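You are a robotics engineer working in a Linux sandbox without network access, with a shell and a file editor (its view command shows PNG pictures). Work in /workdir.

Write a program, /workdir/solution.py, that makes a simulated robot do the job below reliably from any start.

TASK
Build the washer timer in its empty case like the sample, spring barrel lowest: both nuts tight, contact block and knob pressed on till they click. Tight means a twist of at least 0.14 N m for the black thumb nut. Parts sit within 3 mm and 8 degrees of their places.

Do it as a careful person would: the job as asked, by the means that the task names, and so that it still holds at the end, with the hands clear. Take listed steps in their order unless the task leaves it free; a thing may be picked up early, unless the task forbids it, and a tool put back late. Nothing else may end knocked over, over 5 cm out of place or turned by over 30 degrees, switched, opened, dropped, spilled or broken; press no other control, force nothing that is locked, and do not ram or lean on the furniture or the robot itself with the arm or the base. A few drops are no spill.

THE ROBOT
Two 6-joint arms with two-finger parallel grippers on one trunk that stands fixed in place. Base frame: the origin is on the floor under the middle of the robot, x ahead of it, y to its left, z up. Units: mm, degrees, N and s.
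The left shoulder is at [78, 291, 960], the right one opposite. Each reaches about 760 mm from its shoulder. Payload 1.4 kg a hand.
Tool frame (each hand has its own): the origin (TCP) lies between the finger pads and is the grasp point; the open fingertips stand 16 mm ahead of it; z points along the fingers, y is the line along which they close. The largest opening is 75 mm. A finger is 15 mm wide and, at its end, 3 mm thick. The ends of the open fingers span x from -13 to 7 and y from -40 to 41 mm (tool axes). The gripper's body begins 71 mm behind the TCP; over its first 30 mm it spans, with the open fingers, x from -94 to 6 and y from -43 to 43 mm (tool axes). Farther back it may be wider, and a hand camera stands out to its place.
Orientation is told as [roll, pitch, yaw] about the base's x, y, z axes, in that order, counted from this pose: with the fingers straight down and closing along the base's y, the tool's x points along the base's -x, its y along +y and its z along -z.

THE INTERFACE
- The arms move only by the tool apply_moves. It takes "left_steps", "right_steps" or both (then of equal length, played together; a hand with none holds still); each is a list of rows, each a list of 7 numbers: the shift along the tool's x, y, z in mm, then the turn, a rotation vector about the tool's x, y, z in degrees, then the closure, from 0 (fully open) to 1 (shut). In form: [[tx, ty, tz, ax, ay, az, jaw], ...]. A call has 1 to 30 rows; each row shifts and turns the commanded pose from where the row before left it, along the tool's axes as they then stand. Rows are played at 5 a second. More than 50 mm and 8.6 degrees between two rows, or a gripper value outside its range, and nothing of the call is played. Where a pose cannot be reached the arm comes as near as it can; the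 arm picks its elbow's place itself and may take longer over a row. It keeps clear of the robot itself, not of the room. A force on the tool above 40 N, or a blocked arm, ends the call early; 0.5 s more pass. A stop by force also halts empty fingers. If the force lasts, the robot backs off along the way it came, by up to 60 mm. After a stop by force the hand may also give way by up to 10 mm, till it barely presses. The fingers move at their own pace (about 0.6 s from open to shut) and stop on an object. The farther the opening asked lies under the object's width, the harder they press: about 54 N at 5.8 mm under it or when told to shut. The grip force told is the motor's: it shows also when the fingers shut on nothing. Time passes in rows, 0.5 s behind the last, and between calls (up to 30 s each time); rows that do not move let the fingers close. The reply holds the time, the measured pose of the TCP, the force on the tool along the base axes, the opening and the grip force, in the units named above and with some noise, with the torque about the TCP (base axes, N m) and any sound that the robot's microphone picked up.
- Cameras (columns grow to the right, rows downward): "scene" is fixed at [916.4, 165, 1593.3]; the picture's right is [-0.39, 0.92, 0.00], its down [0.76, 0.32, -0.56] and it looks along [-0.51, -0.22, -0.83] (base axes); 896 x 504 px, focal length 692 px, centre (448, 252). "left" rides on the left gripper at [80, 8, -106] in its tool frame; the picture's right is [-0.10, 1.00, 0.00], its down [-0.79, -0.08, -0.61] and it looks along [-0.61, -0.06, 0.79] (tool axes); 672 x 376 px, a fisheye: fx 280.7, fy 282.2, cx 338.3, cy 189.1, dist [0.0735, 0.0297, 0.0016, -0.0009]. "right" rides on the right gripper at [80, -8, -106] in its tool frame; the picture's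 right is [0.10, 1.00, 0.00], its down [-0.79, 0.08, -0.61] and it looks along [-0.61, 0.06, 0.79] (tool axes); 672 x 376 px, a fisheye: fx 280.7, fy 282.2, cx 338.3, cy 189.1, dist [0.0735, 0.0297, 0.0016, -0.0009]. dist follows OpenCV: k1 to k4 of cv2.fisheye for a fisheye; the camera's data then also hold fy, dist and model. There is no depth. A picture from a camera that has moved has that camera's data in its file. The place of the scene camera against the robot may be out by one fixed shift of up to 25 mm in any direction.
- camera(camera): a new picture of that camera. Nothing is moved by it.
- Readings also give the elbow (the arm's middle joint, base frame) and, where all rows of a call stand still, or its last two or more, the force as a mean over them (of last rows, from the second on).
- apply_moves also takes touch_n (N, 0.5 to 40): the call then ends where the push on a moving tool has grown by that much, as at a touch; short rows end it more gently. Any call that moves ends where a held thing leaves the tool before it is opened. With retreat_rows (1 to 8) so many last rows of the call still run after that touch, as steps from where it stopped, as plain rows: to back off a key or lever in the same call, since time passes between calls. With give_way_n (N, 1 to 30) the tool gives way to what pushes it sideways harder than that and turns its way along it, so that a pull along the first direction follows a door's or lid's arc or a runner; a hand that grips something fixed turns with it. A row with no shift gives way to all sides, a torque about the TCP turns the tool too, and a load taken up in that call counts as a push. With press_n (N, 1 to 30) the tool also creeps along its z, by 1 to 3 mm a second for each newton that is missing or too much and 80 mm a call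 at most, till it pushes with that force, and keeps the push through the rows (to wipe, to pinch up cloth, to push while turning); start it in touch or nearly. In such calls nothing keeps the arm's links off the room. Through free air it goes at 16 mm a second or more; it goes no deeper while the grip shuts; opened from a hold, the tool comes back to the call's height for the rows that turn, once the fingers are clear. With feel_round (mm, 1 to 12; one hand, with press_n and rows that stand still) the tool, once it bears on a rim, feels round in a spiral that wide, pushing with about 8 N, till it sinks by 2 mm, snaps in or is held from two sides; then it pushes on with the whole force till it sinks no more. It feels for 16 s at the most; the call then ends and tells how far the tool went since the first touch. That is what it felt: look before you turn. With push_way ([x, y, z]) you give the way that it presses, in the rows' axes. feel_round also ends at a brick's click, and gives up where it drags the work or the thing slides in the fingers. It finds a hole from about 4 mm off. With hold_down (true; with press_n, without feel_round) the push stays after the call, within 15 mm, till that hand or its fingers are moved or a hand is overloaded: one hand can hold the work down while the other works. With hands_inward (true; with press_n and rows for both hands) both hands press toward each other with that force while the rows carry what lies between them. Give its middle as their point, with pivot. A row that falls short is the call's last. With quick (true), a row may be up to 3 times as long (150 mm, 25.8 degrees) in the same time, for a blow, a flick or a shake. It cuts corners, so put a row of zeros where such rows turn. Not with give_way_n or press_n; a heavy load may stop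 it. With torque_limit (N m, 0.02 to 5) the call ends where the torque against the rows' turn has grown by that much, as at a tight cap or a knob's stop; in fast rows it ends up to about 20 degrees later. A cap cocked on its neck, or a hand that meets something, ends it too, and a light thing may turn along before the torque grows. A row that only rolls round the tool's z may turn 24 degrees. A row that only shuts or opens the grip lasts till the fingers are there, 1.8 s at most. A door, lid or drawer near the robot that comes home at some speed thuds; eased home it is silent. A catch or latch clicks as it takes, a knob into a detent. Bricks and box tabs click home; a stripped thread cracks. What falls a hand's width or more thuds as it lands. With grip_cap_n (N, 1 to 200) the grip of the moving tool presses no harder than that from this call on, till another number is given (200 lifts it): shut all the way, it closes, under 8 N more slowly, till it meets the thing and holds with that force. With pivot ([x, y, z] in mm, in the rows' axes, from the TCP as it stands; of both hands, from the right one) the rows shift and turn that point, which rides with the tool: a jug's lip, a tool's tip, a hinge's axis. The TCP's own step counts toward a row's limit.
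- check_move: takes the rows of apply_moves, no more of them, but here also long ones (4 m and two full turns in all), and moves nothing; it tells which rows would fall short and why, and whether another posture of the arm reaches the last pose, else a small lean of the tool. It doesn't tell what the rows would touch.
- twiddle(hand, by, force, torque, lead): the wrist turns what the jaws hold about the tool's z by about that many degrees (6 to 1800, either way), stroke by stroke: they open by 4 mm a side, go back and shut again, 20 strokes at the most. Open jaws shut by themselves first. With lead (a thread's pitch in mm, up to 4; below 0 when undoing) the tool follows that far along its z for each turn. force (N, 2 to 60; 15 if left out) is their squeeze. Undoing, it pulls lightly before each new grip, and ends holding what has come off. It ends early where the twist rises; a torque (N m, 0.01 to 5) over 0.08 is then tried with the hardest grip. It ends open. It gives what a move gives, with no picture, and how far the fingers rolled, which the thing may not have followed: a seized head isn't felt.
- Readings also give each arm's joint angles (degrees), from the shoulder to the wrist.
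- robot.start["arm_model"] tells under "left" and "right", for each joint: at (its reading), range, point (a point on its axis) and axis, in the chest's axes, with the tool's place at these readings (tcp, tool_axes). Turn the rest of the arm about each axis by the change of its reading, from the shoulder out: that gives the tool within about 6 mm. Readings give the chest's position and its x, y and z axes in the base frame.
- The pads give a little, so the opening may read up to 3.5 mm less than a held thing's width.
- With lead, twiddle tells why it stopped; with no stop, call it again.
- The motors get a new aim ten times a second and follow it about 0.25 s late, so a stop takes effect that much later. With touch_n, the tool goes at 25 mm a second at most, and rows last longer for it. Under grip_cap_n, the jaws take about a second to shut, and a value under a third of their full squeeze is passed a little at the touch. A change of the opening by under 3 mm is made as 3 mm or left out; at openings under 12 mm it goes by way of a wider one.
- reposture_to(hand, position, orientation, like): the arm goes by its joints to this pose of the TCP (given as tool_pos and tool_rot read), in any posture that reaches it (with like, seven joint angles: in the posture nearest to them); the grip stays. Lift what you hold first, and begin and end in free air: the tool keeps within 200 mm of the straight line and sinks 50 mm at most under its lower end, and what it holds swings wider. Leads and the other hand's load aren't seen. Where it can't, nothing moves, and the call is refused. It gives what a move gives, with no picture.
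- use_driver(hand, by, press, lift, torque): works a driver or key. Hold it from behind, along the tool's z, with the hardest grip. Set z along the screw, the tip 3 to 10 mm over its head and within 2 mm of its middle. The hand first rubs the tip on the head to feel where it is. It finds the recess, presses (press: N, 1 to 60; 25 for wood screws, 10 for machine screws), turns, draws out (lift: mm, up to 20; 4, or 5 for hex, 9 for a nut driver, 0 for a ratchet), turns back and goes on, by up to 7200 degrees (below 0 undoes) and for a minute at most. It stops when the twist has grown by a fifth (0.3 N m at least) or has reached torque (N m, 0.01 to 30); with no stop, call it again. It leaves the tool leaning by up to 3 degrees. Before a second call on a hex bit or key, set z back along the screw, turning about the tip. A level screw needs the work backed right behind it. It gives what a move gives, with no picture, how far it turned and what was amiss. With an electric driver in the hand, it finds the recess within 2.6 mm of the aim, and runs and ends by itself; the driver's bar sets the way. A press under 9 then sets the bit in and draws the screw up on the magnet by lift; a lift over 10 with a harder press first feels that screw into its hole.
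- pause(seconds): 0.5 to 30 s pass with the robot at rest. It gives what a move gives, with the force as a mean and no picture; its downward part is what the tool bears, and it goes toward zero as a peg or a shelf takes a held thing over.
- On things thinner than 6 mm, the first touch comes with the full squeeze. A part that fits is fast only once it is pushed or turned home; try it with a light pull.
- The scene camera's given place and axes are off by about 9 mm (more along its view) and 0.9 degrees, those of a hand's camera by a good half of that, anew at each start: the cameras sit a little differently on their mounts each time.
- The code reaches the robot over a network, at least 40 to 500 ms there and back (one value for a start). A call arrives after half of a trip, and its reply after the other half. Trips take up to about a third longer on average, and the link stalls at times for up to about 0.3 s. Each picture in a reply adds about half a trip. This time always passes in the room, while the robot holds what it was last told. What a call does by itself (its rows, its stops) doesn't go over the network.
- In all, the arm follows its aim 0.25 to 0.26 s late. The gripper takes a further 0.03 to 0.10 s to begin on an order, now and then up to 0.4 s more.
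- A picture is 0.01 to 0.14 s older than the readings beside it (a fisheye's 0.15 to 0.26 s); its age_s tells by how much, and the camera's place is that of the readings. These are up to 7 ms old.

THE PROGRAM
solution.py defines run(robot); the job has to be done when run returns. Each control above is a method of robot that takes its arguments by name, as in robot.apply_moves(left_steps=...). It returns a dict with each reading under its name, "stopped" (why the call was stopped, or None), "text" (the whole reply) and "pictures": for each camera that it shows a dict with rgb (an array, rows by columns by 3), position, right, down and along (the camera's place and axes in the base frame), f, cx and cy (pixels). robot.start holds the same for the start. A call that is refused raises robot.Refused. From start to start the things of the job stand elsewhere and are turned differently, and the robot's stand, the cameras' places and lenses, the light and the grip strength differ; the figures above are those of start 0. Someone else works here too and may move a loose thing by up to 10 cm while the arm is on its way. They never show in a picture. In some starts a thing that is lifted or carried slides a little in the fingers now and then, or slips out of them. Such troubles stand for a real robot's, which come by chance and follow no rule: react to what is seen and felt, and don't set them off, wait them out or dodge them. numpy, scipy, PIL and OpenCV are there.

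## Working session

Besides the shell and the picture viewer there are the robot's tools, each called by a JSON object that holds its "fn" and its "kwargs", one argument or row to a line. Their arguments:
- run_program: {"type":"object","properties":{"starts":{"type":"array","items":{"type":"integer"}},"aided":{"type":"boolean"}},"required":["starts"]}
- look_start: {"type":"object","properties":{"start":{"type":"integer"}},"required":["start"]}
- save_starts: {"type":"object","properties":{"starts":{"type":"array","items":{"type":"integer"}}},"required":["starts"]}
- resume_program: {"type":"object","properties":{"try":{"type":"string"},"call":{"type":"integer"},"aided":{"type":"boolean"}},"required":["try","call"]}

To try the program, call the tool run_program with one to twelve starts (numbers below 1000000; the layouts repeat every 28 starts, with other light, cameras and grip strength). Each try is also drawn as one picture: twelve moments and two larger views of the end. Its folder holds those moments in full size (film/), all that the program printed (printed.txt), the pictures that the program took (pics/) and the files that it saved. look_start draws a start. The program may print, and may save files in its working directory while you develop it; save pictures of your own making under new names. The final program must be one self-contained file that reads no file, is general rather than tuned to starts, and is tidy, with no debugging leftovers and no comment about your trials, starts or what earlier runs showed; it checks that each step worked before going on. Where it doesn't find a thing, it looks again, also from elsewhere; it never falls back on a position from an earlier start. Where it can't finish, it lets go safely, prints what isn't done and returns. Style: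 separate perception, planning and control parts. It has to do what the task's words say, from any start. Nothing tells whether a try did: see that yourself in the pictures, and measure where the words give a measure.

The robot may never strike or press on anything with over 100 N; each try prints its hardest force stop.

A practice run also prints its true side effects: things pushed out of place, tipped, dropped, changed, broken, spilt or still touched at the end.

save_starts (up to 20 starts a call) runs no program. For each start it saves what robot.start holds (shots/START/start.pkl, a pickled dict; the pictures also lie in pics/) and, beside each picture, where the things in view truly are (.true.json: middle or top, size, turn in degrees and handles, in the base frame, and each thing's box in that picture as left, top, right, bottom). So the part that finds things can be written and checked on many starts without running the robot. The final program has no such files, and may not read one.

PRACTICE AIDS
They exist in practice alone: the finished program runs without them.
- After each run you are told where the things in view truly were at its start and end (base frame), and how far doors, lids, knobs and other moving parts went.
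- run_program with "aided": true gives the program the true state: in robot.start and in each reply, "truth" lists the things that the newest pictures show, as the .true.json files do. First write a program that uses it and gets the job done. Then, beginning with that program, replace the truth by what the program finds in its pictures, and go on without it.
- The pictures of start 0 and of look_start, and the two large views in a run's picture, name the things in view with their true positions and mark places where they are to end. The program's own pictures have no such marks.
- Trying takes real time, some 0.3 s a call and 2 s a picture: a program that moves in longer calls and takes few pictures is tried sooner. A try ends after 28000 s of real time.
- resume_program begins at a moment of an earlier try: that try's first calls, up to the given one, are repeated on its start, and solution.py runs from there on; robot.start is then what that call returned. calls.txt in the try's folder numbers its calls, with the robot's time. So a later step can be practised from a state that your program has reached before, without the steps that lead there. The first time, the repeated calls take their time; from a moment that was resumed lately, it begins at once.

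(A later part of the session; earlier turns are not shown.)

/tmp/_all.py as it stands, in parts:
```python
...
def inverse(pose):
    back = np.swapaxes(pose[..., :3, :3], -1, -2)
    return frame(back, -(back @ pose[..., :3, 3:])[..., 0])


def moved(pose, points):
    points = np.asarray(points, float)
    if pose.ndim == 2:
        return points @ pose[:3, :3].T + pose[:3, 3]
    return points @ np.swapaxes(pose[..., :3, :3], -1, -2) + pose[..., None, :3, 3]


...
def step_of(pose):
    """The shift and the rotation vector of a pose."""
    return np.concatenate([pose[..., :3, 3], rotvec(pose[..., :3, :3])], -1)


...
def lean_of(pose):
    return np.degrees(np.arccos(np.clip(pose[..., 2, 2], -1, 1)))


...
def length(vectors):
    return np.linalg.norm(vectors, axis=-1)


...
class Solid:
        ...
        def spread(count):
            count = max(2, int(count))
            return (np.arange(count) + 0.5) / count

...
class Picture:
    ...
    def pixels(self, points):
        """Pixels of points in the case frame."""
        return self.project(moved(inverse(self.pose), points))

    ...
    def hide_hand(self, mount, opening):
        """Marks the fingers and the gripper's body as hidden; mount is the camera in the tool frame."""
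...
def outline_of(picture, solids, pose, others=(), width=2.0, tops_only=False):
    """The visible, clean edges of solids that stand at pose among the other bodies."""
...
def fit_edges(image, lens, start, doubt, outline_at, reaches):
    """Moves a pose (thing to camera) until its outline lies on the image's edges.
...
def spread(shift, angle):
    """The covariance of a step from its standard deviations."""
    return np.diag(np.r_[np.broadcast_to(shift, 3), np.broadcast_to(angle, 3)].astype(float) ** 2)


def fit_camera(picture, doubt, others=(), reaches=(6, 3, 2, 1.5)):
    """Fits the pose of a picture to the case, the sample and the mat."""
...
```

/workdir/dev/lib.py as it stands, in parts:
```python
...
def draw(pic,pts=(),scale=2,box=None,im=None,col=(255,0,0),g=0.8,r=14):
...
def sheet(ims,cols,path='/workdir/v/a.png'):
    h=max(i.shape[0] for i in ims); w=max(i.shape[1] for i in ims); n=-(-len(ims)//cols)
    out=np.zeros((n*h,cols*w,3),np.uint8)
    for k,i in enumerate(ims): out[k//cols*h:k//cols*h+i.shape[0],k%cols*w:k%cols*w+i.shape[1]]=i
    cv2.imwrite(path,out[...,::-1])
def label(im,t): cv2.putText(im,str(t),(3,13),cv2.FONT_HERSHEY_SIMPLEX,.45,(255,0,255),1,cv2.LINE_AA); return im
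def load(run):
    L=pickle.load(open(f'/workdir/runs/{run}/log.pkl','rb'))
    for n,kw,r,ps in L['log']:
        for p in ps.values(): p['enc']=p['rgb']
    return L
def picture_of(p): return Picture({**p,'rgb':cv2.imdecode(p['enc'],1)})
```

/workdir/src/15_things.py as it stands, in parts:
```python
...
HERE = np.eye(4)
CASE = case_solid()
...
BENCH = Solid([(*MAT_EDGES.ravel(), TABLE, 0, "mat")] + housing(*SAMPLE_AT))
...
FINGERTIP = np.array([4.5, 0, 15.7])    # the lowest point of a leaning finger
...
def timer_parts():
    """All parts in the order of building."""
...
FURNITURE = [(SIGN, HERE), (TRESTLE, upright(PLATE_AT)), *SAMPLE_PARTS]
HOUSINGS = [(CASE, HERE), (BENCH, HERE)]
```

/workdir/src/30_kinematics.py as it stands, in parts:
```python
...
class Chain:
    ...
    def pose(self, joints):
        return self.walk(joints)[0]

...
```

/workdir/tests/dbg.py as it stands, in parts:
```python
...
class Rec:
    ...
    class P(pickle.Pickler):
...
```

```bash
cd /workdir; cat src/30_kinematics.py src/35_planning.py; cat dev/lib.py; sed -n 150,260p runs/017_start19/printed.txt | cut -c1-200; grep -n heard runs/017_start19/*.txt | head
```

```text
# ======================================================================================
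# Planning: the arms' kinematics
# ======================================================================================

REAL_JOINTS = [0, 1, 3, 4, 5, 6]    # of the seven that the readings list
SHOULDER, ELBOW = 1, 2


class Chain:
    """An arm as its readings describe it, in the robot's base frame."""

    def __init__(self, model, chest):
        self.at = np.array(model["at"])[REAL_JOINTS]
        self.limits = np.array(model["range"])[REAL_JOINTS]
        self.points = np.array(model["point"])[REAL_JOINTS] + chest
        self.axes = unit(np.array(model["axis"])[REAL_JOINTS])
        tool = Rotation.from_matrix(np.array(model["tool_axes"]).T).as_matrix()
        self.tool = frame(tool, np.array(model["tcp"]) + chest)

        wrist = self.points[4] + self.axes[4] * (self.axes[4] @ (self.points[5] - self.points[4]))
        self.wrist, self.roll_axis = moved(inverse(self.tool), wrist), self.axes[5] @ tool
        plane = np.cross(self.axes[1], UP) + 1j * UP
        shoulder, upper, lower, link = np.diff([*self.points[:4], wrist], axis=0) @ plane
        self.links = shoulder, abs(upper), abs(lower), link / (self.axes[4] @ plane)
        self.zeros = self._angles(self.tool) - self.at

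    def walk(self, joints):
        """The tool's pose, and the axis and a point of each joint."""
        turns = turn((joints - self.at)[..., None] * self.axes)
        links = frame(turns, self.points - (turns @ self.points[..., None])[..., 0])
        pose, axes, points = np.broadcast_to(np.eye(4), joints.shape[:-1] + (4, 4)), [], []
        for k in range(6):
            axes.append(pose[..., :3, :3] @ self.axes[k])
            points.append(pose[..., :3, :3] @ self.points[k] + pose[..., :3, 3])
            pose = pose @ links[..., k, :, :]
        return pose @ self.tool, np.stack(axes, -2), np.stack(points, -2)

    def pose(self, joints):
        return self.walk(joints)[0]

    def _angles(self, poses):
        """Each joint's angle, counted from a zero of the arm's geometry."""
        roll_axis = poses[..., :3, :3] @ self.roll_axis
        wrist = poses[..., :3, :3] @ self.wrist + poses[..., :3, 3] - self.points[0]
        outward = unit(wrist * (1, 1, 0))
        pitch_axis = np.cross(UP, outward)
        swing_axis = unit(np.cross(pitch_axis, roll_axis))

        def in_plane(vector):
            return np.sum(vector * outward, -1) + 1j * vector[..., 2]

        def about(axis, first, second):
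            return np.arctan2(np.sum(axis * np.cross(first, second), -1), np.sum(first * second, -1))

        shoulder, upper, lower, link = self.links
        span = in_plane(wrist) - link * in_plane(swing_axis) - shoulder
        bend = np.arccos(np.clip((np.abs(span) ** 2 - upper ** 2 - lower ** 2) / (2 * upper * lower), -1, 0.995))
        rise = np.angle(span) - np.angle(upper + lower * np.exp(-1j * bend))
        return np.degrees(np.stack([
            np.arctan2(outward[..., 1], outward[..., 0]) * np.sign(self.axes[0, 2]), -rise, bend,
            rise - bend - np.angle(in_plane(swing_axis)), about(swing_axis, pitch_axis, roll_axis),
            about(roll_axis, swing_axis, poses[..., :3, 0])], -1))

    def solve(self, poses):
        """The elbow-up joints for the poses; the arm is stretched towards those out of its reach."""
        middle = self.limits.mean(1)
        return middle + wrapped(self._angles(poses) - self.zeros - middle)


class ArmModel:
    """Where the fingers truly are for given joint readings; learnt from the hand's pictures.

    The state holds a step of the arm's stand, an offset for each joint, the sag of four joints under
    the hand's weight, a step of the tool, and a last step that is forgotten as the arm moves on.
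    """
    STAND, OFFSET, SAG, TOOL, LOCAL = slice(0, 6), slice(6, 12), slice(12, 16), slice(16, 22), slice(22, 28)
    LOCAL_DOUBT = spread(0.9, 0.25)

    def __init__(self, chain, stand):
        self.chain = chain
        self.shoulder = frame(origin=chain.points[1])
        self.stand, self.shoulder_at = stand, moved(stand, chain.points[0])
        self.state = np.zeros(28)
        self.doubt = np.diag(np.r_[[20] * 3, [1.5] * 3, 1, 1, 1.5, 3, 3, 3, [1.5] * 4, [1.5] * 3, [0.6] * 3,
                                   np.zeros(6)] ** 2)
        self.doubt[self.LOCAL, self.LOCAL] = self.LOCAL_DOUBT
        self.seen_at = None

    def _memory(self, joints):
        if self.seen_at is None:
            return np.zeros(joints.shape[:-1])
        return np.exp(-0.5 * (length(joints - self.seen_at) / 25) ** 2 - 0.01)

    def _errors(self, joints, state=None):
        """The true stand, what is to be added to the joint readings, and the step of the tool."""
        if state is None:
            state = np.tile(self.state, joints.shape[:-1] + (1,))
            state[..., self.LOCAL] *= self._memory(joints)[..., None]
        read, axes, points = self.chain.walk(joints)
        weight_at = moved(read, [(-44, 0, -120)])
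        offset = state[..., self.OFFSET].copy()
        offset[..., 1:5] += state[..., self.SAG] * np.cross(axes, weight_at - points)[..., 1:5, 2] / 300
        stand = self.stand @ self.shoulder @ nudge(state[..., self.STAND]) @ inverse(self.shoulder)
        return stand, offset, nudge(state[..., self.TOOL] + state[..., self.LOCAL])

    def tool(self, joints, state=None):
        """The tool's pose in the case frame."""
        stand, offset, step = self._errors(joints, state)
        return stand @ self.chain.pose(joints + offset) @ step

    def joints_for(self, poses, rounds=3):
        """The joint readings at which the tool is at the poses."""
        joints = self.chain.at
        for _ in range(rounds):
            stand, offset, step = self._errors(joints)
            joints = self.chain.solve(inverse(stand) @ poses @ inverse(step)) - offset
        return joints

    def _slopes(self, joints, state):
        poses = self.tool(joints, state + np.vstack([np.zeros(28), 1e-3 * np.eye(28)]))
        return poses[0], step_of(inverse(poses[0]) @ poses[1:]).T * 1e3

    def _carried_to(self, joints):
        keep = np.ones(28)
        keep[self.LOCAL] = memory = self._memory(joints)
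        doubt = self.doubt * np.outer(keep, keep)
        doubt[self.LOCAL, self.LOCAL] += (1 - memory ** 2) * self.LOCAL_DOUBT
        return self.state * keep, doubt

    def doubt_at(self, joints):
        """The covariance of the tool's pose as a step in its own frame."""
        state, doubt = self._carried_to(joints)
        slopes = self._slopes(joints, state)[1]
        return slopes @ doubt @ slopes.T

    def learn(self, joints, tool, information):
        """Takes in a measured tool pose."""
        noise = np.linalg.inv(information + 1e-6 * np.eye(6)) + spread(0.1, 0.04)
        before, doubt = self._carried_to(joints)
        state = before
        for _ in range(4):
            pose, slopes = self._slopes(joints, state)
            gain = doubt @ slopes.T @ np.linalg.inv(slopes @ doubt @ slopes.T + noise)
            state = before + gain @ (step_of(inverse(pose) @ tool) + slopes @ (state - before))
        doubt = doubt - gain @ slopes @ doubt
        self.state, self.doubt, self.seen_at = state, (doubt + doubt.T) / 2, joints.copy()



# ======================================================================================
# Planning: room for the hand, grips and routes
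# ======================================================================================

class Relief:
    """The heights of the things on the table, each widened by several margins."""
    MARGINS = (1.5, 3, 5, 8, 22)
    CRAMP = np.array([np.inf, 5, 2, 0.7, 0, 0])     # the cost of keeping only so many of the margins
    CORNER, SIZE = np.array([-400, -500]), np.array([700, 1200])
    CLUTTER = Solid([(130, 300, -500, 700, 0, 35, "unknown")])

    def __init__(self, bodies, part=None):
        """The pin or shaft that goes through the part is left out."""
        height = np.full(self.SIZE[::-1], -20, np.float32)
        hulls = [moved(pose, hull) for solid, pose in (*bodies, (self.CLUTTER, HERE)) for hull in solid.hulls()]
        for hull in sorted(hulls, key=lambda points: points[:, 2].max()):
            if hull[:, 2].max() > 0.5:
                cv2.fillConvexPoly(height, cv2.convexHull(self._cells(hull)), float(hull[:, 2].max()))
        if part is not None and part.round:
            cv2.circle(height, self._cells(part.seat[:3, 3]).tolist(), int(part.widths[0] / 2 - 1), -20, -1)
        discs = (cv2.getStructuringElement(cv2.MORPH_ELLIPSE, (2 * int(m) + 1,) * 2) for m in self.MARGINS)
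        self.layers = np.stack([cv2.dilate(height, disc) for disc in discs], -1)
        self.layers[..., -1] = np.maximum(self.layers[..., -1], 12)

    def _cells(self, points):
        return np.clip(np.round(points[..., :2]) - self.CORNER, 0, self.SIZE - 1).astype(np.int32)

    def depths(self, points):
        """How deep a set of points lies in the things, for each margin."""
        cells = self._cells(points)
        return (self.layers[cells[..., 1], cells[..., 0]] - points[..., 2:].astype(np.float32)).max(-2)

    def cramp(self, points):
        return self.CRAMP[(self.depths(points) < -1).sum(-1)]

    def rise(self, points):
        """How far a set of points has to be raised to move sideways freely."""
        return np.maximum(self.depths(points)[..., -1] + 8, 0)


def strain(model, tools):
    """The cost of the arm's posture at tool poses; inf where it cannot or should not go."""
    joints = model.joints_for(tools, rounds=2)
    elbow = joints[..., ELBOW] + min(model.state[model.OFFSET][ELBOW], 0)
    spare = np.minimum(joints - model.chain.limits[:, 0], model.chain.limits[:, 1] - joints).min(-1)
    outriggers = moved(inverse(model.stand) @ tools, [(80, 0, -106), (-44, 0, -166), (-94, 0, -90)])
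    off_trunk = (outriggers[..., 0] > 165).all(-1)
    cost = (np.maximum(48 - elbow, 0) / 10) ** 2 + (np.maximum(15 - spare, 0) / 8) ** 2
    cost += ((joints[..., 4] - 90) / 50) ** 2
    return np.where((elbow > 28) & (elbow < 150) & (spare > 5) & off_trunk, cost, np.inf)


def above_ground(tools, hand):
    """The tool poses, raised where the hand would reach into the mat or the table."""
    lowest = np.sum(tools[..., None, 2, :3] * hand, -1).min(-1) + tools[..., 2, 3]
    return shifted(tools, np.maximum(ground_at(tools[..., :3, 3]) + 0.2 - lowest, 0)[..., None] * UP)


def pose_costs(model, tools, openings, relief):
    """What it costs to bring the hand down to each tool pose; inf where that cannot be done."""
    flat, openings = tools.reshape(-1, 4, 4), np.broadcast_to(openings, tools.shape[:-2]).ravel()
    costs = np.full(len(flat), np.inf)
    steep = np.flatnonzero((flat[:, 2, 2] < -0.6) & (np.abs(flat[:, 2, 1]) < 0.4))
    for k in np.array_split(steep, len(steep) // 600 + 1):
        cost = strain(model, flat[k])
        k, cost = k[np.isfinite(cost)], cost[np.isfinite(cost)]
        if len(k):
            hand = hand_points(openings[k])
            low = above_ground(flat[k], hand)
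            points = moved(low, hand)
            high = shifted(low, np.maximum(relief.rise(points), 30)[:, None] * UP)
            tilt = np.degrees(np.arcsin(-low[:, 2, 0]))
            cost = np.maximum(cost, strain(model, high)) + relief.cramp(points) + ((tilt - 10) / 28) ** 2
            cost += (np.maximum(18 - points[:, SHUT_HAND[:, 3] == 0, 2].min(1), 0) / 10) ** 2
            costs[k] = np.where(low[:, 2, 3] - flat[k, 2, 3] < 4, cost, np.inf)
    return costs.reshape(tools.shape[:-2])


@dataclass
class Transfer:
    """One arm takes a part with one grip and puts it somewhere."""
    side: str
    grip: np.ndarray        # the tool in the part's frame
    width: float
    start: np.ndarray       # the part's poses
    end: np.ndarray
    final: bool             # the end is the part's seat
    cost: float             # of the whole route


TRANSFER_COST = 3.0
FINGER_ROOM = 12.0      # how much wider than a part the fingers open around it


def turns_of(part):
    return ALL_ROUND if part.round else HERE[None]


def grip_costs(part, places, models, relief):
    """The costs of holding a part, by place, arm, turn and grip."""
    tools = places[:, None, None] @ turns_of(part)[:, None] @ part.grips
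    return np.stack([pose_costs(model, tools, part.widths + FINGER_ROOM, relief) for model in models.values()], 1)


def resting_places(part, relief):
    """Poses in which a part can be put down on the mat between two transfers."""
    grid = ground_grid((-140, -130), (50, 270), 10).reshape(-1, 3)
    spots = []
    for spot in grid[relief.depths(grid[:, None] + 36 * ALL_ROUND[:, :3, 0] * np.tile([1, 0.5], 18)[:, None])[:, 3] < 0]:
        if all(length(spot - other) > 45 for other in spots):
            spots.append(spot)
    spots = upright(np.reshape(spots, (-1, 3)))
    if part.round:
        return spots
    stances = [LYING, LEANING] if part.kind == "block" else [HERE]
    places = (spots[:, None, None] @ ALL_ROUND[::2, None] @ np.array(stances)).reshape(-1, 4, 4)
    outline = moved(places, part.solid.points[::4])
    return places[(relief.depths(outline)[:, 3] < 0) & (ground_at(outline) == 0).all(-1)]


def plan_transfer(part, models, relief, shunned=(), aside=False):
    """The first transfer of the cheapest route of a part to its seat; None if there is no route.

    models holds the ArmModel of each side; shunned lists earlier transfers that went wrong; aside asks
    for a route by way of a resting place.
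    """
    sides, turns = list(models), turns_of(part)
    places = np.array([part.pose, part.seat])
    costs = grip_costs(part, places, models, relief)
    if not part.round:
        square = np.abs(part.grips[:, :2, 1]).max(1) > 0.99
        awkward = (length(part.grips[:, :2, 3]) / 30) ** 2 + (part.kind == "block") * (part.grips[:, 2, 0] / 0.55) ** 4
        costs[1] += np.where(square, awkward, np.inf)
    for transfer in shunned:
        for place, failed in enumerate((transfer.start, transfer.end)):
            off = step_of(inverse(failed @ transfer.grip) @ places[place] @ turns[:, None] @ part.grips)
            costs[place, sides.index(transfer.side)] += 2 * np.exp(-(length(off) / 25) ** 2)
    if aside or costs.min(2).sum(0).min() > TRANSFER_COST + 2:
        rests = resting_places(part, relief)
        rests = rests[length(step_of(inverse(part.pose) @ rests)) > 15]
        places = np.concatenate([places, rests])
        costs = np.concatenate([costs, grip_costs(part, rests, models, relief)])

    best = costs.min(2)
    to_go = np.where(np.arange(len(places)) == 1, 0, np.inf)
    for _ in range(3):
        onward = (best + to_go[:, None, None]).min(0)
        to_go = np.minimum(to_go, (best + onward).min((1, 2)) + TRANSFER_COST)
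    totals = best[0] + best + to_go[:, None, None] + TRANSFER_COST
    totals[:1 + aside] = np.inf
    if not np.isfinite(totals.min()):
        return None
    place, side, grip = np.unravel_index(totals.argmin(), totals.shape)
    start, end = (places[k] @ turns[costs[k, side, :, grip].argmin()] for k in (0, place))
    return Transfer(sides[side], part.grips[grip], part.widths[grip], start, end, place == 1, totals.min())


@dataclass
class Strokes:
    """How an arm turns a nut: with one grip, from the first heading down to the last."""
    side: str
    grip: np.ndarray
    first: float
    last: float


def plan_strokes(nut, models, relief):
    """The longest strokes that an arm can make on a nut on its stud; None if there are none."""
    headings = np.arange(-360.0, 360, 5)
    grips = pinches(5.5)
    tools = turned(nut.seat, headings)[:, None] @ grips
    best, strokes = 0, None
    for side, model in models.items():
        costs = pose_costs(model, tools, nut.widths[0] + FINGER_ROOM, relief)
        for grip, cost in zip(grips, costs.T):
            for steps in range(6, 37, 2):
                worst = np.lib.stride_tricks.sliding_window_view(cost, steps + 1).max(1)
                worth = steps / (worst.min() + 4)
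                if worth > best:
                    best, strokes = worth, Strokes(side, grip, *headings[worst.argmin() + np.array([steps, 0])])
    return strokes


def plan_view(model, mount, relief, target, distance, elevation, swing=0.0):
    """A tool pose whose camera looks at a target as nearly as the arm allows from a distance and an elevation;
    swing turns the line of sight away from that from the shoulder."""
    bearing = np.degrees(np.arctan2(*(target - model.shoulder_at)[1::-1])) + swing
    changes = np.stack(np.meshgrid(np.arange(-40, 301, 20), np.arange(-30, 21, 5), np.arange(-60, 61, 10)), -1)
    farther, steeper, aside = changes.reshape(-1, 3).T
    axes = tool_axes(np.degrees(np.arcsin(mount[2, 2])) - elevation - steeper, bearing + aside)
    tools = frame(axes, target - (distance + farther)[:, None] * (axes @ mount[:3, 2]) - axes @ mount[:3, 3])
    costs = strain(model, tools) + (farther / 50) ** 2 + (steeper / 10) ** 2 + (aside / 20) ** 2
    for k in np.argsort(costs):
        if not relief.rise(moved(raised(tools[k], -25), hand_points(FULL_OPENING))):
            return tools[k]


"""dev: load the source parts as one namespace"""
import glob,sys,pickle,json,os,time
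_src=''.join(open(f).read() for f in sorted(glob.glob('/workdir/src/[0-9]*.py')))+'\ndef note(*a): print(*a)\n'
open('/tmp/_all.py','w').write(_src)
exec(compile(_src,'/tmp/_all.py','exec'))
np.set_printoptions(suppress=True,precision=2,linewidth=200)
def start_of(s): return pickle.load(open(f'/workdir/shots/{s}/start.pkl','rb'))
def rpy2R(r): return Rotation.from_euler('xyz',r,degrees=True).as_matrix()@FINGERS_DOWN
def read_pose(r,h): return frame(rpy2R(r[h+'_tool_rot']),r[h+'_tool_pos'])
def draw(pic,pts=(),scale=2,box=None,im=None,col=(255,0,0),g=0.8,r=14):
    H,W=pic.image.shape[:2]; box=np.array(box if box is not None else (0,0,W,H)).astype(int)
    if im is None:
        M=np.array([[scale,0,(0.5-box[0])*scale-.5],[0,scale,(0.5-box[1])*scale-.5]],float)
        im=cv2.warpAffine((255*pic.image**g).astype(np.uint8),M,(int((box[2]-box[0])*scale),int((box[3]-box[1])*scale)),flags=cv2.INTER_CUBIC)
    for u in pts:
        q=(u-box[:2]+.5)*scale-.5
        if np.abs(q).max()<5000: cv2.circle(im,(int(round(q[0]*16)),int(round(q[1]*16))),r,col,-1,cv2.LINE_AA,4)
    return im
def sheet(ims,cols,path='/workdir/v/a.png'):
    h=max(i.shape[0] for i in ims); w=max(i.shape[1] for i in ims); n=-(-len(ims)//cols)
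    out=np.zeros((n*h,cols*w,3),np.uint8)
    for k,i in enumerate(ims): out[k//cols*h:k//cols*h+i.shape[0],k%cols*w:k%cols*w+i.shape[1]]=i
    cv2.imwrite(path,out[...,::-1])
def label(im,t): cv2.putText(im,str(t),(3,13),cv2.FONT_HERSHEY_SIMPLEX,.45,(255,0,255),1,cv2.LINE_AA); return im
def load(run):
    L=pickle.load(open(f'/workdir/runs/{run}/log.pkl','rb'))
    for n,kw,r,ps in L['log']:
        for p in ps.values(): p['enc']=p['rgb']
    return L
def picture_of(p): return Picture({**p,'rgb':cv2.imdecode(p['enc'],1)})
156|316   shut 27.2 53.7
159|320      cam 0.85/832 s1 [0.2 -0.6 0.5]
159|320    held 0.34/104 [0.6 -0.3 -0.2 0.1 0.1 0.0]
159|320    held 0.43/106 [-0.8 -0.2 -2.4 0.1 -0.7 0.0]
161|324   lowered [0.8 -2.2 0.6 -0.8 -0.0 -0.2]
163|328 == contact block right 8 [-141.5 -81.9 0.0] 30/-60 [-35.0 22.0 15.0] 30/0
166|340      cam 0.81/1153 s0 [0.4 -0.3 -0.1]
166|340    sight 0.29 [2.0 1.0 0.0]
166|340    fit 0.67/152 [-0.0 -0.1 -0.0 0.1 -0.1 -2.3]
168|343      cam 0.77/897 s4 [-0.1 -0.4 -0.3]
168|343    fit 0.55/145 [0.2 0.4 -0.1 0.0 -0.0 -0.2]
170|345      cam 0.74/758 s4 [0.3 0.3 0.2]
170|345    fit 0.40/135 [0.2 -0.8 0.1 -0.0 0.0 -0.4]
170|345   at grip: ahead -0.5 aside -1.0 down 1.5
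171|346   shut 27.2 54.1
174|352      cam 0.70/1101 s1 [0.4 0.3 0.2]
174|352    held 0.66/110 [-0.1 0.1 -0.2 -0.1 0.1 0.0]
174|352    held 0.88/114 [5.8 0.4 -2.5 -0.2 -0.3 0.0]
176|355      cam 0.72/1044 s3 [-0.1 -0.2 -0.1]
176|355    held 0.92/114 [0.0 0.0 -0.1 -0.0 0.0 0.0]
176|355    held 0.92/118 [2.5 0.1 -0.9 -0.1 -0.4 0.1]
176|355   hover [-0.5 0.3 5.0 -0.1 0.2 0.1]
177|357   peck [1.9 2.2 -1.6 0.2 -0.2 0.1]
180|360      cam 0.72/1044 s29 [0.2 -0.2 0.5]
180|360    held 0.92/114 [0.1 0.0 -0.0 -0.0 0.1 0.0]
180|360    held 0.92/118 [2.3 0.1 -0.9 -0.0 -0.3 0.1]
180|360   hover [0.2 0.0 4.4 -0.2 -0.1 0.0]
181|363   peck [1.8 0.8 -1.3 -0.1 -0.3 0.2]
184|367      cam 0.71/1039 s27 [-0.2 0.1 -0.5]
184|367    held 0.92/114 [0.1 -0.0 -0.0 0.0 -0.0 0.0]
184|367    held 0.93/118 [2.2 0.1 -0.7 -0.0 -0.6 0.1]
184|367   hover [0.0 0.4 3.2 0.1 0.1 -0.1]
185|370   peck [1.9 -0.4 -1.8 -0.1 -0.2 -0.5]
188|373      cam 0.71/1041 s2 [0.0 0.1 0.0]
188|373    held 0.91/113 [0.0 -0.0 -0.0 0.0 -0.0 0.0]
188|373    held 0.92/116 [2.2 0.1 -0.7 -0.0 -0.7 0.0]
188|373   hover [1.1 1.3 4.3 -0.3 0.0 -0.1]
189|376   peck [0.8 1.5 -1.7 0.1 -0.4 0.1]
192|379      cam 0.69/1036 s9 [-0.2 -0.2 -0.1]
192|379    held 0.91/115 [0.0 0.0 -0.0 0.0 -0.0 0.0]
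192|379    held 0.93/118 [1.8 0.1 -0.6 -0.0 -0.6 0.0]
192|379   hover [0.3 1.0 3.8 -0.1 -0.1 0.1]
193|382   peck [3.0 0.2 -1.5 -0.0 -1.0 -0.1]
196|385      cam 0.71/1044 s4 [-0.1 -0.1 -0.1]
196|385    held 0.91/116 [0.0 0.0 -0.0 0.0 0.0 0.0]
196|385    held 0.93/118 [1.8 0.1 -0.7 -0.0 -0.3 0.0]
196|385   hover [-0.4 -0.3 4.8 -0.2 0.1 0.1]
197|388   peck [1.1 1.5 -2.0 0.2 -0.0 0.3]
200|391      cam 0.73/1046 s4 [0.1 -0.1 0.1]
200|391    held 0.93/114 [0.0 0.0 -0.0 0.0 0.0 0.0]
200|391    held 0.93/116 [1.8 0.1 -0.6 -0.0 -0.2 0.0]
200|391   hover [-0.3 -0.8 4.2 -0.1 0.0 0.0]
201|394   peck [0.8 -1.4 -1.9 -0.1 -0.4 -0.6]
204|397      cam 0.67/1028 s22 [0.4 -0.2 0.2]
204|397    held 0.93/116 [0.1 -0.0 -0.0 -0.0 -0.0 0.0]
204|397    held 0.93/116 [1.8 0.1 -0.5 -0.0 -0.6 0.0]
204|397   hover [-1.7 1.9 2.3 -0.4 0.2 0.1]
205|400   peck [5.4 1.8 -2.8 -0.9 -1.1 -0.4]
206|401   press 4.0 [6.9 0.9 0.4 -1.1 -1.6 -0.5] [0.2, 0.8, 6.5]
207|402   press 8.0 [8.4 1.1 1.2 -1.0 -1.9 -0.5] [1.0, 0.0, 10.1]
208|404   press 12.0 [8.6 1.1 1.4 -1.1 -2.0 -0.5] [-0.6, -0.2, 14.8]
209|405   !! heard: snap
209|405   press 16.0 [9.1 0.3 1.0 -1.2 -2.1 -0.6] [0.6, -0.8, 20.4] heard: snap
210|406   press 20.0 [7.9 -1.1 -0.9 -1.5 -1.9 -0.7] [-1.4, -1.7, 24.2]
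211|408   press 24.0 [8.6 -3.2 -2.7 -1.7 -1.9 -1.0] [-0.2, -0.5, 27.2]
212|409   !! stopped in row 3 (right hand): the arm was blocked; the commanded pose is now the measured one
212|409   press 28.0 [5.6 -1.0 -3.4 -1.3 -1.1 -0.8] [-0.9, 1.1, 3.6] stopped in row 3 (right hand): the arm was blocked; the commanded pose is now the measured one
212|409   eased [5.6 -1.0 -3.4 -1.3 -1.1 -0.8] [-0.9, 1.1, 3.6] stopped in row 3 (right hand): the arm was blocked; the commanded pose is now the measured one
the contact block does not click
214|412   !! heard: pop
216|416      cam 0.79/1052 s0 [0.5 -0.0 0.0]
216|416    held 0.83/109 [-0.1 0.0 -0.2 -0.0 -0.0 -0.0]
216|416    held 0.85/110 [1.9 0.1 -0.7 -0.1 -1.1 -0.0]
218|420   lowered [0.9 2.0 -2.0 0.6 0.1 -0.3]
222|434 == contact block left 10 [-139.3 -81.7 0.0] 20/-60 [-35.0 22.0 15.0] 20/0
225|442      cam 0.75/961 s6 [-1.8 -0.3 -0.3]
225|442    sight 0.31 [-4.0 7.0 0.0]
225|442    fit 0.63/156 [0.5 -0.0 -0.0 -0.0 -0.1 0.1]
227|445      cam 0.78/851 s4 [0.5 0.3 0.1]
227|445    fit 0.58/147 [0.0 -0.8 -0.1 0.0 -0.1 0.2]
229|447      cam 0.73/633 s41 [0.9 0.6 0.4]
229|447    fit 0.49/143 [-0.0 -2.0 -0.6 0.2 -0.1 0.1]
229|447   at grip: ahead -8.5 aside -1.2 down 7.1
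232|451      cam 0.79/819 s12 [0.1 0.0 -0.3]
232|451    fit 0.58/139 [0.6 0.6 0.1 -0.0 -0.1 0.2]
234|453      cam 0.77/715 s7 [0.4 0.0 0.3]
234|453    fit 0.55/141 [0.4 -0.5 -0.7 0.1 -0.1 0.1]
234|453   at grip: ahead -3.9 aside 0.0 down 3.5
237|457      cam rejected 0.80/820 s191
237|457    fit 0.16/138 [1.3 -0.4 0.8 0.0 0.0 -0.1]
239|459      cam rejected 0.73/718 s114
239|459    fit 0.17/141 [-0.3 -0.4 -1.3 -0.0 -0.0 -0.0]
239|459   at grip: ahead -1.7 aside 0.1 down 2.0
240|461   shut 26.9 53.8
243|466      cam 0.74/1190 s8 [-1.6 -1.2 -2.0]
243|466    held 0.71/108 [0.8 -0.1 0.6 0.1 0.2 -0.0]
243|466    held 0.88/110 [5.0 -0.3 -1.4 0.1 -0.8 0.0]
245|469      cam 0.75/1017 s8 [0.1 -0.6 0.1]
245|469    held 0.69/106 [0.0 -0.0 -0.0 0.0 0.1 0.0]
245|469    held 0.88/107 [4.3 -0.2 -2.1 0.1 -0.7 0.0]
245|469   hover [-4.0 3.0 -0.9 0.8 0.7 -0.4]
246|472   peck [1.2 0.1 -1.6 0.8 0.2 -0.9]
249|475      cam 0.75/1014 s28 [0.1 0.5 -0.0]
249|475    held 0.70/106 [0.0 -0.0 -0.0 0.0 0.1 0.0]
249|475    held 0.89/107 [4.2 -0.2 -2.1 0.1 -0.8 0.0]
249|475   hover [-3.3 1.9 -0.7 0.5 0.6 0.1]
250|478   peck [-2.1 0.1 -1.8 0.8 0.8 0.0]
253|482      cam 0.76/1061 s53 [-0.5 -0.6 -0.2]
253|482    held 0.71/108 [0.0 0.0 -0.0 0.0 0.1 -0.0]
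253|482    held 0.90/118 [4.2 -0.2 -2.1 0.1 -0.8 0.0]
253|482   hover [-1.2 0.9 1.3 0.6 0.6 -0.7]
runs/017_start19/printed.txt:211:209|405   !! heard: snap
runs/017_start19/printed.txt:212:209|405   press 16.0 [9.1 0.3 1.0 -1.2 -2.1 -0.6] [0.6, -0.8, 20.4] heard: snap
runs/017_start19/printed.txt:219:214|412   !! heard: pop
runs/017_start19/printed.txt:272:263|499   !! heard: snap
runs/017_start19/printed.txt:273:263|499   press 4.0 [3.6 -1.1 -1.5 -0.7 -0.9 0.4] [-2.1, -1.0, 7.1] heard: snap
runs/017_start19/printed.txt:283:271|510   !! heard: pop
```

```bash
cd /workdir; ls dev runs; sed -n 260,300p runs/017_start19/printed.txt | cut -c1-200; cat > dev/show.py <<'E'
"""python3 show.py run n1 n2 ... [--part k] [--half 70] [--scale 4]: overlay of the models on the logged pictures"""
exec(open('/workdir/dev/lib.py').read())
import argparse
ap=argparse.ArgumentParser(); ap.add_argument('run'); ap.add_argument('n',type=int,nargs='+'); ap.add_argument('--part',type=int,default=None)
ap.add_argument('--half',type=int,default=70); ap.add_argument('--scale',type=float,default=3); ap.add_argument('--cols',type=int,default=3); ap.add_argument('--full',action='store_true'); ap.add_argument('--plain',action='store_true')
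a=ap.parse_args()
run=glob.glob(f'/workdir/runs/{a.run}*')[0].split('/')[-1]
L=load(run); P=timer_parts(); ims=[]
for n in a.n:
    s=L['shots'][n]; name,kw,r,ps=L['log'][s['at']]
    pic=picture_of(list(ps.values())[0]); pic.pose=s['pose']
    tool=pic.pose@inverse(s['mount'])
    poses=list(s['parts'])
    if s['index'] is not None: poses[s['index']]=tool@s['held']
    k=a.part if a.part is not None else s['index']
    bodies=FURNITURE+[(p.solid,q) for p,q in zip(P,poses) if q is not None]
    c=pic.pixels(moved(poses[k],P[k].solid.middle)) if k is not None else pic.pixels(moved(tool,FINGERTIP))
    box=None if a.full else (c[0]-a.half,c[1]-a.half,c[0]+a.half,c[1]+a.half)
    pic.hide_hand(s['mount'],s['opening'])
    im=draw(pic,[],a.scale,box)
    if not a.plain:
        o=outline_of(pic,(CASE,BENCH),HERE,bodies); im=draw(pic,pic.pixels(o.points),a.scale,box,im,(0,255,255))
        for p,q in zip(P,poses):
            if q is not None:
                o=outline_of(pic,[p.solid],q,HOUSINGS+bodies,tops_only=True)
                if len(o.points): im=draw(pic,pic.pixels(moved(q,o.points)),a.scale,box,im,(255,0,0))
    ims.append(label(im,n))
sheet(ims,a.cols)
E
cd dev; python3 show.py 017 57 61 63 124 176 204 --part 6 --half 65 --scale 4
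```

```text
dev:
__pycache__
b2.py
b3.py
b4.py
b5.py
base.py
bundle.py
c1.py
c2.py
c3.py
c4.py
c5.py
c6.py
c7.py
casem.py
dbg1.py
dbg2.py
dbg3.py
dbg4.py
eng.py
f1.py
f2.py
f3.py
f4.py
f5.py
fake.py
fing.py
fit1.pkl
fit1.py
fit2.pkl
fit3.pkl
fit4.pkl
jl.py
lib.py
m1.py
mont.py
pics.py
plans.py
poses.pkl
reach.py
replay.py
st.pkl
views8.py

runs:
003_start8
004_start8
005_start0
005_start17
005_start24
005_start8
006_start17
006_start8
007_start8
008_start8
009_start17
010_start24
011_start17
012_start17
013_start17
014_start17
015_start17
016_start17
017_start19
253|482   hover [-1.2 0.9 1.3 0.6 0.6 -0.7]
254|485   peck [-1.0 2.1 -2.1 1.2 0.9 -0.6]
257|488      cam rejected 0.77/1092 s64
257|488    held 0.73/107 [0.0 -0.0 -0.1 0.0 0.1 0.0]
257|488    held 0.90/118 [4.0 -0.2 -2.1 0.1 -0.5 0.0]
257|488   hover [-0.5 -1.5 4.6 0.1 0.1 0.0]
258|491   peck [-3.1 0.0 -2.0 0.3 0.3 -0.2]
261|495      cam 0.78/1087 s17 [0.3 0.2 0.4]
261|495    held 0.74/108 [0.1 -0.0 -0.0 0.0 0.0 -0.0]
261|495    held 0.92/118 [4.2 -0.2 -2.0 0.1 -0.9 0.0]
261|495   hover [-0.2 -0.1 3.9 0.0 0.2 0.1]
262|498   peck [2.3 -1.1 -2.7 -0.4 -0.4 0.2]
263|499   !! heard: snap
263|499   press 4.0 [3.6 -1.1 -1.5 -0.7 -0.9 0.4] [-2.1, -1.0, 7.1] heard: snap
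264|501   press 8.0 [3.7 -1.8 -1.8 -0.8 -1.0 0.3] [-2.9, 0.8, 10.1]
265|502   press 12.0 [4.2 -2.8 -1.8 -0.8 -1.0 0.2] [-0.3, -1.3, 16.0]
266|503   press 16.0 [3.7 -3.0 -2.4 -0.8 -0.9 -0.0] [-2.3, 1.9, 19.6]
267|504   press 20.0 [2.4 -2.8 -3.9 -0.5 -0.5 -0.0] [0.7, -1.4, 22.3]
268|506   press 24.0 [1.4 -2.6 -5.5 -0.5 -0.3 -0.2] [-0.3, 0.0, 26.1]
269|507   !! stopped in row 3 (left hand): the arm was blocked; the commanded pose is now the measured one
269|507   press 28.0 [2.4 0.3 -3.9 -0.0 -0.2 0.0] [-0.8, 0.2, 5.9] stopped in row 3 (left hand): the arm was blocked; the commanded pose is now the measured one
269|507   eased [2.4 0.3 -3.9 -0.0 -0.2 0.0] [-0.8, 0.2, 5.9] stopped in row 3 (left hand): the arm was blocked; the commanded pose is now the measured one
the contact block does not click
271|510   !! heard: pop
273|514      cam 0.76/895 s6 [-1.7 -1.6 0.6]
273|514    held 0.75/107 [-0.3 -0.0 -0.3 -0.0 -0.0 -0.0]
273|514    held 0.86/116 [3.9 -0.2 -1.5 0.1 -3.1 0.0]
275|518   lowered [1.4 2.7 -1.5 0.2 0.0 0.1]
280|535 == contact block right 11 [-136.2 -81.6 0.0] 5/-60 [-35.0 22.0 15.0] 5/0
282|540      cam 0.76/937 s1 [-0.5 0.8 0.1]
282|540    sight 0.36 [-2.0 2.0 0.0]
282|540    fit 0.76/151 [0.7 -0.2 -0.1 0.0 -0.0 0.3]
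284|542      cam 0.80/758 s0 [-0.1 -0.1 -0.0]
284|542    fit 0.59/141 [-0.2 0.2 -0.2 -0.1 -0.0 -0.2]
286|544      cam 0.80/685 s24 [-0.1 0.8 0.2]
286|544    fit 0.45/141 [0.4 -0.3 0.1 -0.0 -0.0 0.1]
286|544   at grip: ahead 0.1 aside -0.8 down 5.4
289|548      cam 0.81/748 s17 [0.3 -0.4 0.3]
289|548    fit 0.50/141 [-0.6 -0.1 -0.4 -0.0 -0.1 -0.0]
291|550      cam 0.79/680 s4 [-0.1 0.2 -0.2]
291|550    fit 0.43/136 [0.3 -0.2 0.2 -0.0 -0.0 -0.1]
```

View /workdir/v/a.png

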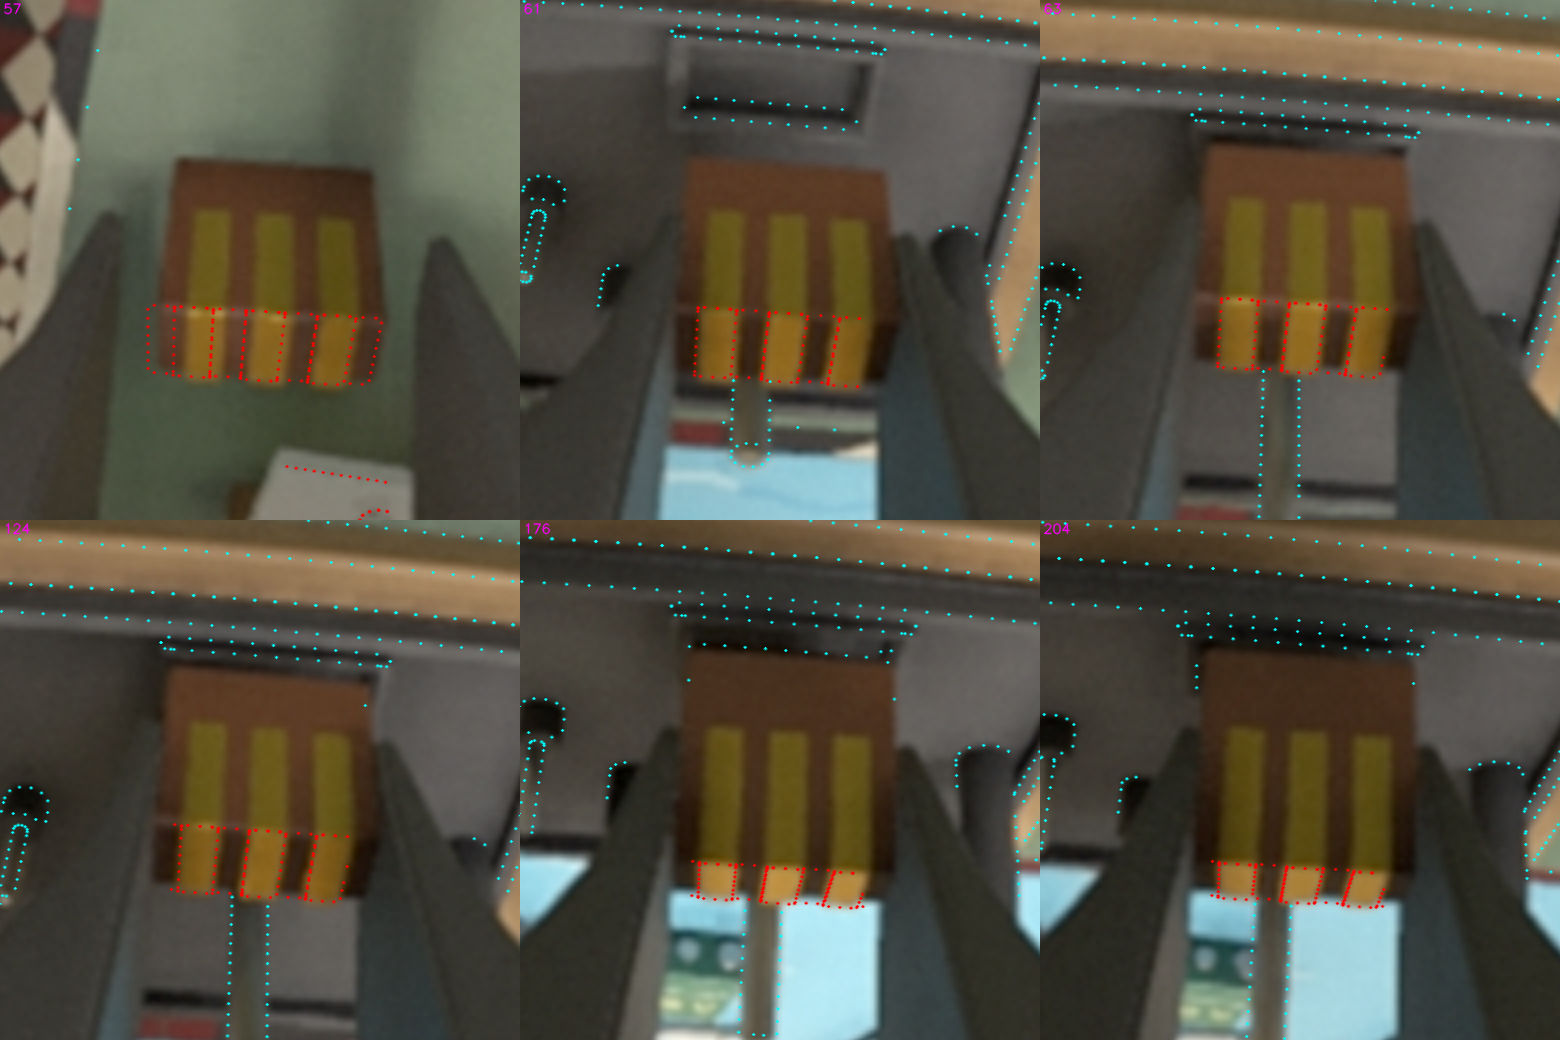

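```bash
cd /workdir; python3 - <<'E'
import json
d=json.load(open([f for f in __import__('glob').glob('shots/19/pics/*scene*true.json')][0]))
d=d if isinstance(d,list) else d.get('things',d)
for t in d: print({k:v for k,v in t.items() if k!='box'})
E
ls runs/017_start19 runs/017_start19/film; cat dev/plans.py | head -50
```

```text
{'name': 'spring barrel', 'centre': [433.0, 24.0, 746.0], 'size': [38.0, 38.0, 17.0], 'yaw': 154.0, 'tilt': 0, 'foot_top_z': [738.0, 755.0]}
{'name': 'white gear', 'centre': [494.0, 260.0, 742.0], 'size': [28.0, 28.0, 14.0], 'yaw': 108.0, 'tilt': 0, 'foot_top_z': [735.0, 749.0]}
{'name': 'yellow gear', 'centre': [496.0, 88.0, 745.0], 'size': [34.0, 34.0, 14.0], 'yaw': -165.0, 'tilt': 0, 'foot_top_z': [738.0, 752.0]}
{'name': 'blue gear', 'centre': [510.0, 21.0, 745.0], 'size': [38.0, 38.0, 14.0], 'yaw': -139.0, 'tilt': 0, 'foot_top_z': [738.0, 752.0]}
{'name': 'brass gear', 'centre': [551.0, 195.0, 743.0], 'size': [46.0, 46.0, 10.0], 'yaw': -16.0, 'tilt': 0, 'foot_top_z': [738.0, 748.0]}
{'name': 'switch cam', 'centre': [449.0, -188.0, 742.0], 'size': [25.0, 25.0, 8.0], 'yaw': 60.0, 'tilt': 0, 'foot_top_z': [738.0, 746.0]}
{'name': 'timer top plate', 'centre': [386.0, -285.0, 750.0], 'size': [142.0, 40.0, 4.0], 'yaw': -90.0, 'tilt': 0, 'foot_top_z': [748.0, 752.0]}
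{'name': 'contact block', 'centre': [370.0, -146.0, 744.0], 'size': [28.0, 12.0, 30.0], 'yaw': 5.0, 'tilt': 90, 'foot_top_z': [738.0, 750.0]}
{'name': 'black thumb nut', 'centre': [369.0, -65.0, 744.0], 'size': [20.0, 20.0, 12.0], 'yaw': -3.0, 'tilt': 0, 'foot_top_z': [738.0, 750.0]}
{'name': 'black thumb nut', 'centre': [333.0, 39.0, 744.0], 'size': [20.0, 20.0, 12.0], 'yaw': -31.0, 'tilt': 0, 'foot_top_z': [738.0, 750.0]}
{'name': 'timer knob', 'centre': [371.0, 261.0, 744.0], 'size': [32.0, 32.0, 19.0], 'yaw': 34.0, 'tilt': 0, 'foot_top_z': [735.0, 754.0]}
{'name': 'soldering gun plug', 'centre': [618.0, 525.0, 773.0], 'size': [24.0, 16.0, 22.0], 'yaw': -99.0, 'tilt': 0, 'foot_top_z': [762.0, 784.0]}
{'name': 'block battery', 'centre': [658.0, -140.0, 744.0], 'size': [26.0, 48.0, 17.0], 'yaw': 100.0, 'tilt': 0, 'foot_top_z': [736.0, 753.0]}
{'name': 'block battery', 'centre': [659.0, -80.0, 744.0], 'size': [26.0, 48.0, 17.0], 'yaw': 80.0, 'tilt': 0, 'foot_top_z': [736.0, 753.0]}
runs/017_start19:
calls.txt
film
film.png
log.pkl
pics
printed.txt
solution.py
state_5.pkl

runs/017_start19/film:
00_0s.png
01_35s.png
02_64s.png
03_95s.png
04_122s.png
05_153s.png
06_188s.png
07_236s.png
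08_300s.png
09_377s.png
10_469s.png
11_571s.png
from lib import *
exec(open('/workdir/tests/rec.py').read()); np.set_printoptions(precision=2)
def things(s):
    t={}
    for c in ['scene','left','right']:
        for th in json.load(open(f'/workdir/shots/{s}/pics/000_{c}.true.json'))['things']: t[(th['name'],tuple(th['centre']))]=th
    return list(t.values())
def true_parts(truth,stand):
    parts=timer_parts(); nuts=0
    for p in parts:
        ts=[t for t in truth if p.name in t['name']]; k=0
        if p.name=='thumb nut': k=nuts; nuts+=1
        if k>=len(ts): continue
        t=ts[k]; c=np.array(t['centre']); p.tilt=t.get('tilt',0)
        if p.name=='contact block': p.pose=stand@upright([*c[:2],c[2]-6],t['yaw']-90)@LYING
        elif p.name=='top plate': p.pose=stand@upright([*c[:2],t['foot_top_z'][0]],t['yaw']+90)
        else: p.pose=stand@upright([*c[:2],t['foot_top_z'][0]],t['yaw'])
    return parts
def desc(T): return f'{np.degrees(np.arcsin(-T[2,0])):.0f}/{wrapped(np.degrees(np.arctan2(T[1,1],T[0,1]))-90):.0f}'
def setup(s):
    S=start_of(s); truth=things(s); stand=true_stand(truth); W=World(); W.parts=true_parts(truth,stand)
    return W,{h:ArmModel(Chain(S['arm_model'][h],np.array([0,0,960.])),stand) for h in ('left','right')},stand
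if __name__=='__main__':
  for s in map(int,sys.argv[2:]):
    W,models,stand=setup(s); out=[]; t0=time.time()
    for i,p in enumerate(W.parts):
        o=p.name[:5]+f'({p.pose[0,3]:.0f},{p.pose[1,3]:.0f})'
        if str(i) in sys.argv[1].split(','):
          for n in range(5):
            rel=Relief(W.bodies(p),p); tr=plan_transfer(p,models,rel)
            if tr is None: o+=' NONE'; break
            o+=f' {tr.side[0].upper()}{tr.cost:.0f}[{desc(tr.start@tr.grip)}>{desc(tr.end@tr.grip)}]'+(f'y{tr.grip[1,3]:.0f}' if 'plate' in p.name else 'e' if tr.width==30.3 else '')
            p.pose=tr.end if abs(lean_of(tr.end)-12)>1 else upright(tr.end[:3,3]*(1,1,0),yaw_of(tr.end))
            if tr.final: break
          if p.fastening=='thread': st=plan_strokes(p,models,Relief(W.bodies(p),p)); o+=f' ~{st.side[0]}{desc(st.grip)[:-2]}:{st.first-st.last:.0f}'
          out.append(o)
        p.pose=p.seat
    print(s,f'{time.time()-t0:.0f}s',' | '.join(out),flush=True)
```

```bash
cd /workdir/dev; cat > k1.py <<'E'
exec(open('/workdir/dev/lib.py').read())
L=load('017_start19'); P=timer_parts(); blk=P[6]; ims=[]
def get(n):
    s=L['shots'][n]; pic=picture_of(list(L['log'][s['at']][3].values())[0]); pic.pose=s['pose']; pic.hide_hand(s['mount'],s['opening'])
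    bodies=FURNITURE+[(p.solid,q) for p,q in zip(P,s['parts']) if q is not None and p is not blk]
    f=fit_camera(pic,spread(3,1),bodies,(5,3,2,1.5)); pic.pose=f.pose
    return pic,s,bodies,f
def fit_all(pic,solid,pose,doubt,others,reaches):
    fit=fit_edges(pic.linear,pic,inverse(pic.pose)@pose,doubt,lambda t: outline_of(pic,[solid],pic.pose@t,others),reaches); fit.pose=pic.pose@fit.pose; return fit
for n in (14,16,18,38,40,42,53,55,57):
    pic,s,bodies,f=get(n); q=s['parts'][6]
    g=fit_all(pic,blk.solid,q,spread(5,3),HOUSINGS+bodies,(8,5,3,2,1.5,1.5))
    print(n,f'{f.support:.2f}',step_of(inverse(s['pose'])@pic.pose),f'{g.support:.2f}/{g.count}',moved(g.pose,blk.solid.middle),lean_of(g.pose),length(inverse(pic.pose)@g.pose)[:0], length(pic.pose[:3,3]-g.pose[:3,3]))
    c=pic.pixels(moved(g.pose,blk.solid.middle)); box=(c[0]-50,c[1]-50,c[0]+50,c[1]+50)
    o=outline_of(pic,[blk.solid],g.pose,HOUSINGS+bodies)
    ims.append(label(draw(pic,pic.pixels(moved(g.pose,o.points)),5,box),n))
sheet(ims,3)
E
python3 k1.py
```

```text
14 0.81 [-0.07 -0.03  0.08 -0.01  0.03  0.  ] 0.90/233 [-122.27  -56.58   -0.56] 90.3752971089633 [] 195.79571139374224
16 0.79 [ 0.1   0.06 -0.33 -0.01 -0.09 -0.03] 0.77/241 [-122.13  -56.16   -0.79] 91.12745104844205 [] 162.37293851337756
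18 0.78 [ 0.94  0.32 -0.53 -0.24  0.32  0.09] 0.75/240 [-122.31  -56.42    0.21] 90.59970151657485 [] 151.13912761743956
38 0.70 [-0.24  0.05  0.01 -0.01  0.04  0.07] 0.78/277 [-123.05  -49.21    1.62] 91.55082333019176 [] 189.61359717285532
40 0.68 [ 0.11 -0.03 -0.08  0.04 -0.04 -0.07] 0.72/274 [-123.25  -48.68    2.61] 91.33745830319494 [] 176.2972886454086
42 0.64 [ 0.18  0.17  0.01  0.08 -0.11 -0.15] 0.74/259 [-123.97  -49.44    3.77] 90.86868917804492 [] 171.75587454553806
53 0.77 [-0.36 -0.08  0.3   0.01  0.11  0.05] 0.72/319 [-137.52  -84.13    9.15] 3.3222626284566745 [] 211.49709290800632
55 0.74 [-0.08  0.28  0.26  0.05  0.04 -0.08] 0.70/302 [-137.41  -85.46    8.88] 2.7863336527081333 [] 184.390213457198
57 0.73 [-0.07  0.01  0.39  0.01  0.13  0.05] 0.66/304 [-137.3   -85.78    9.51] 3.0022450728189627 [] 168.5538598451985
```

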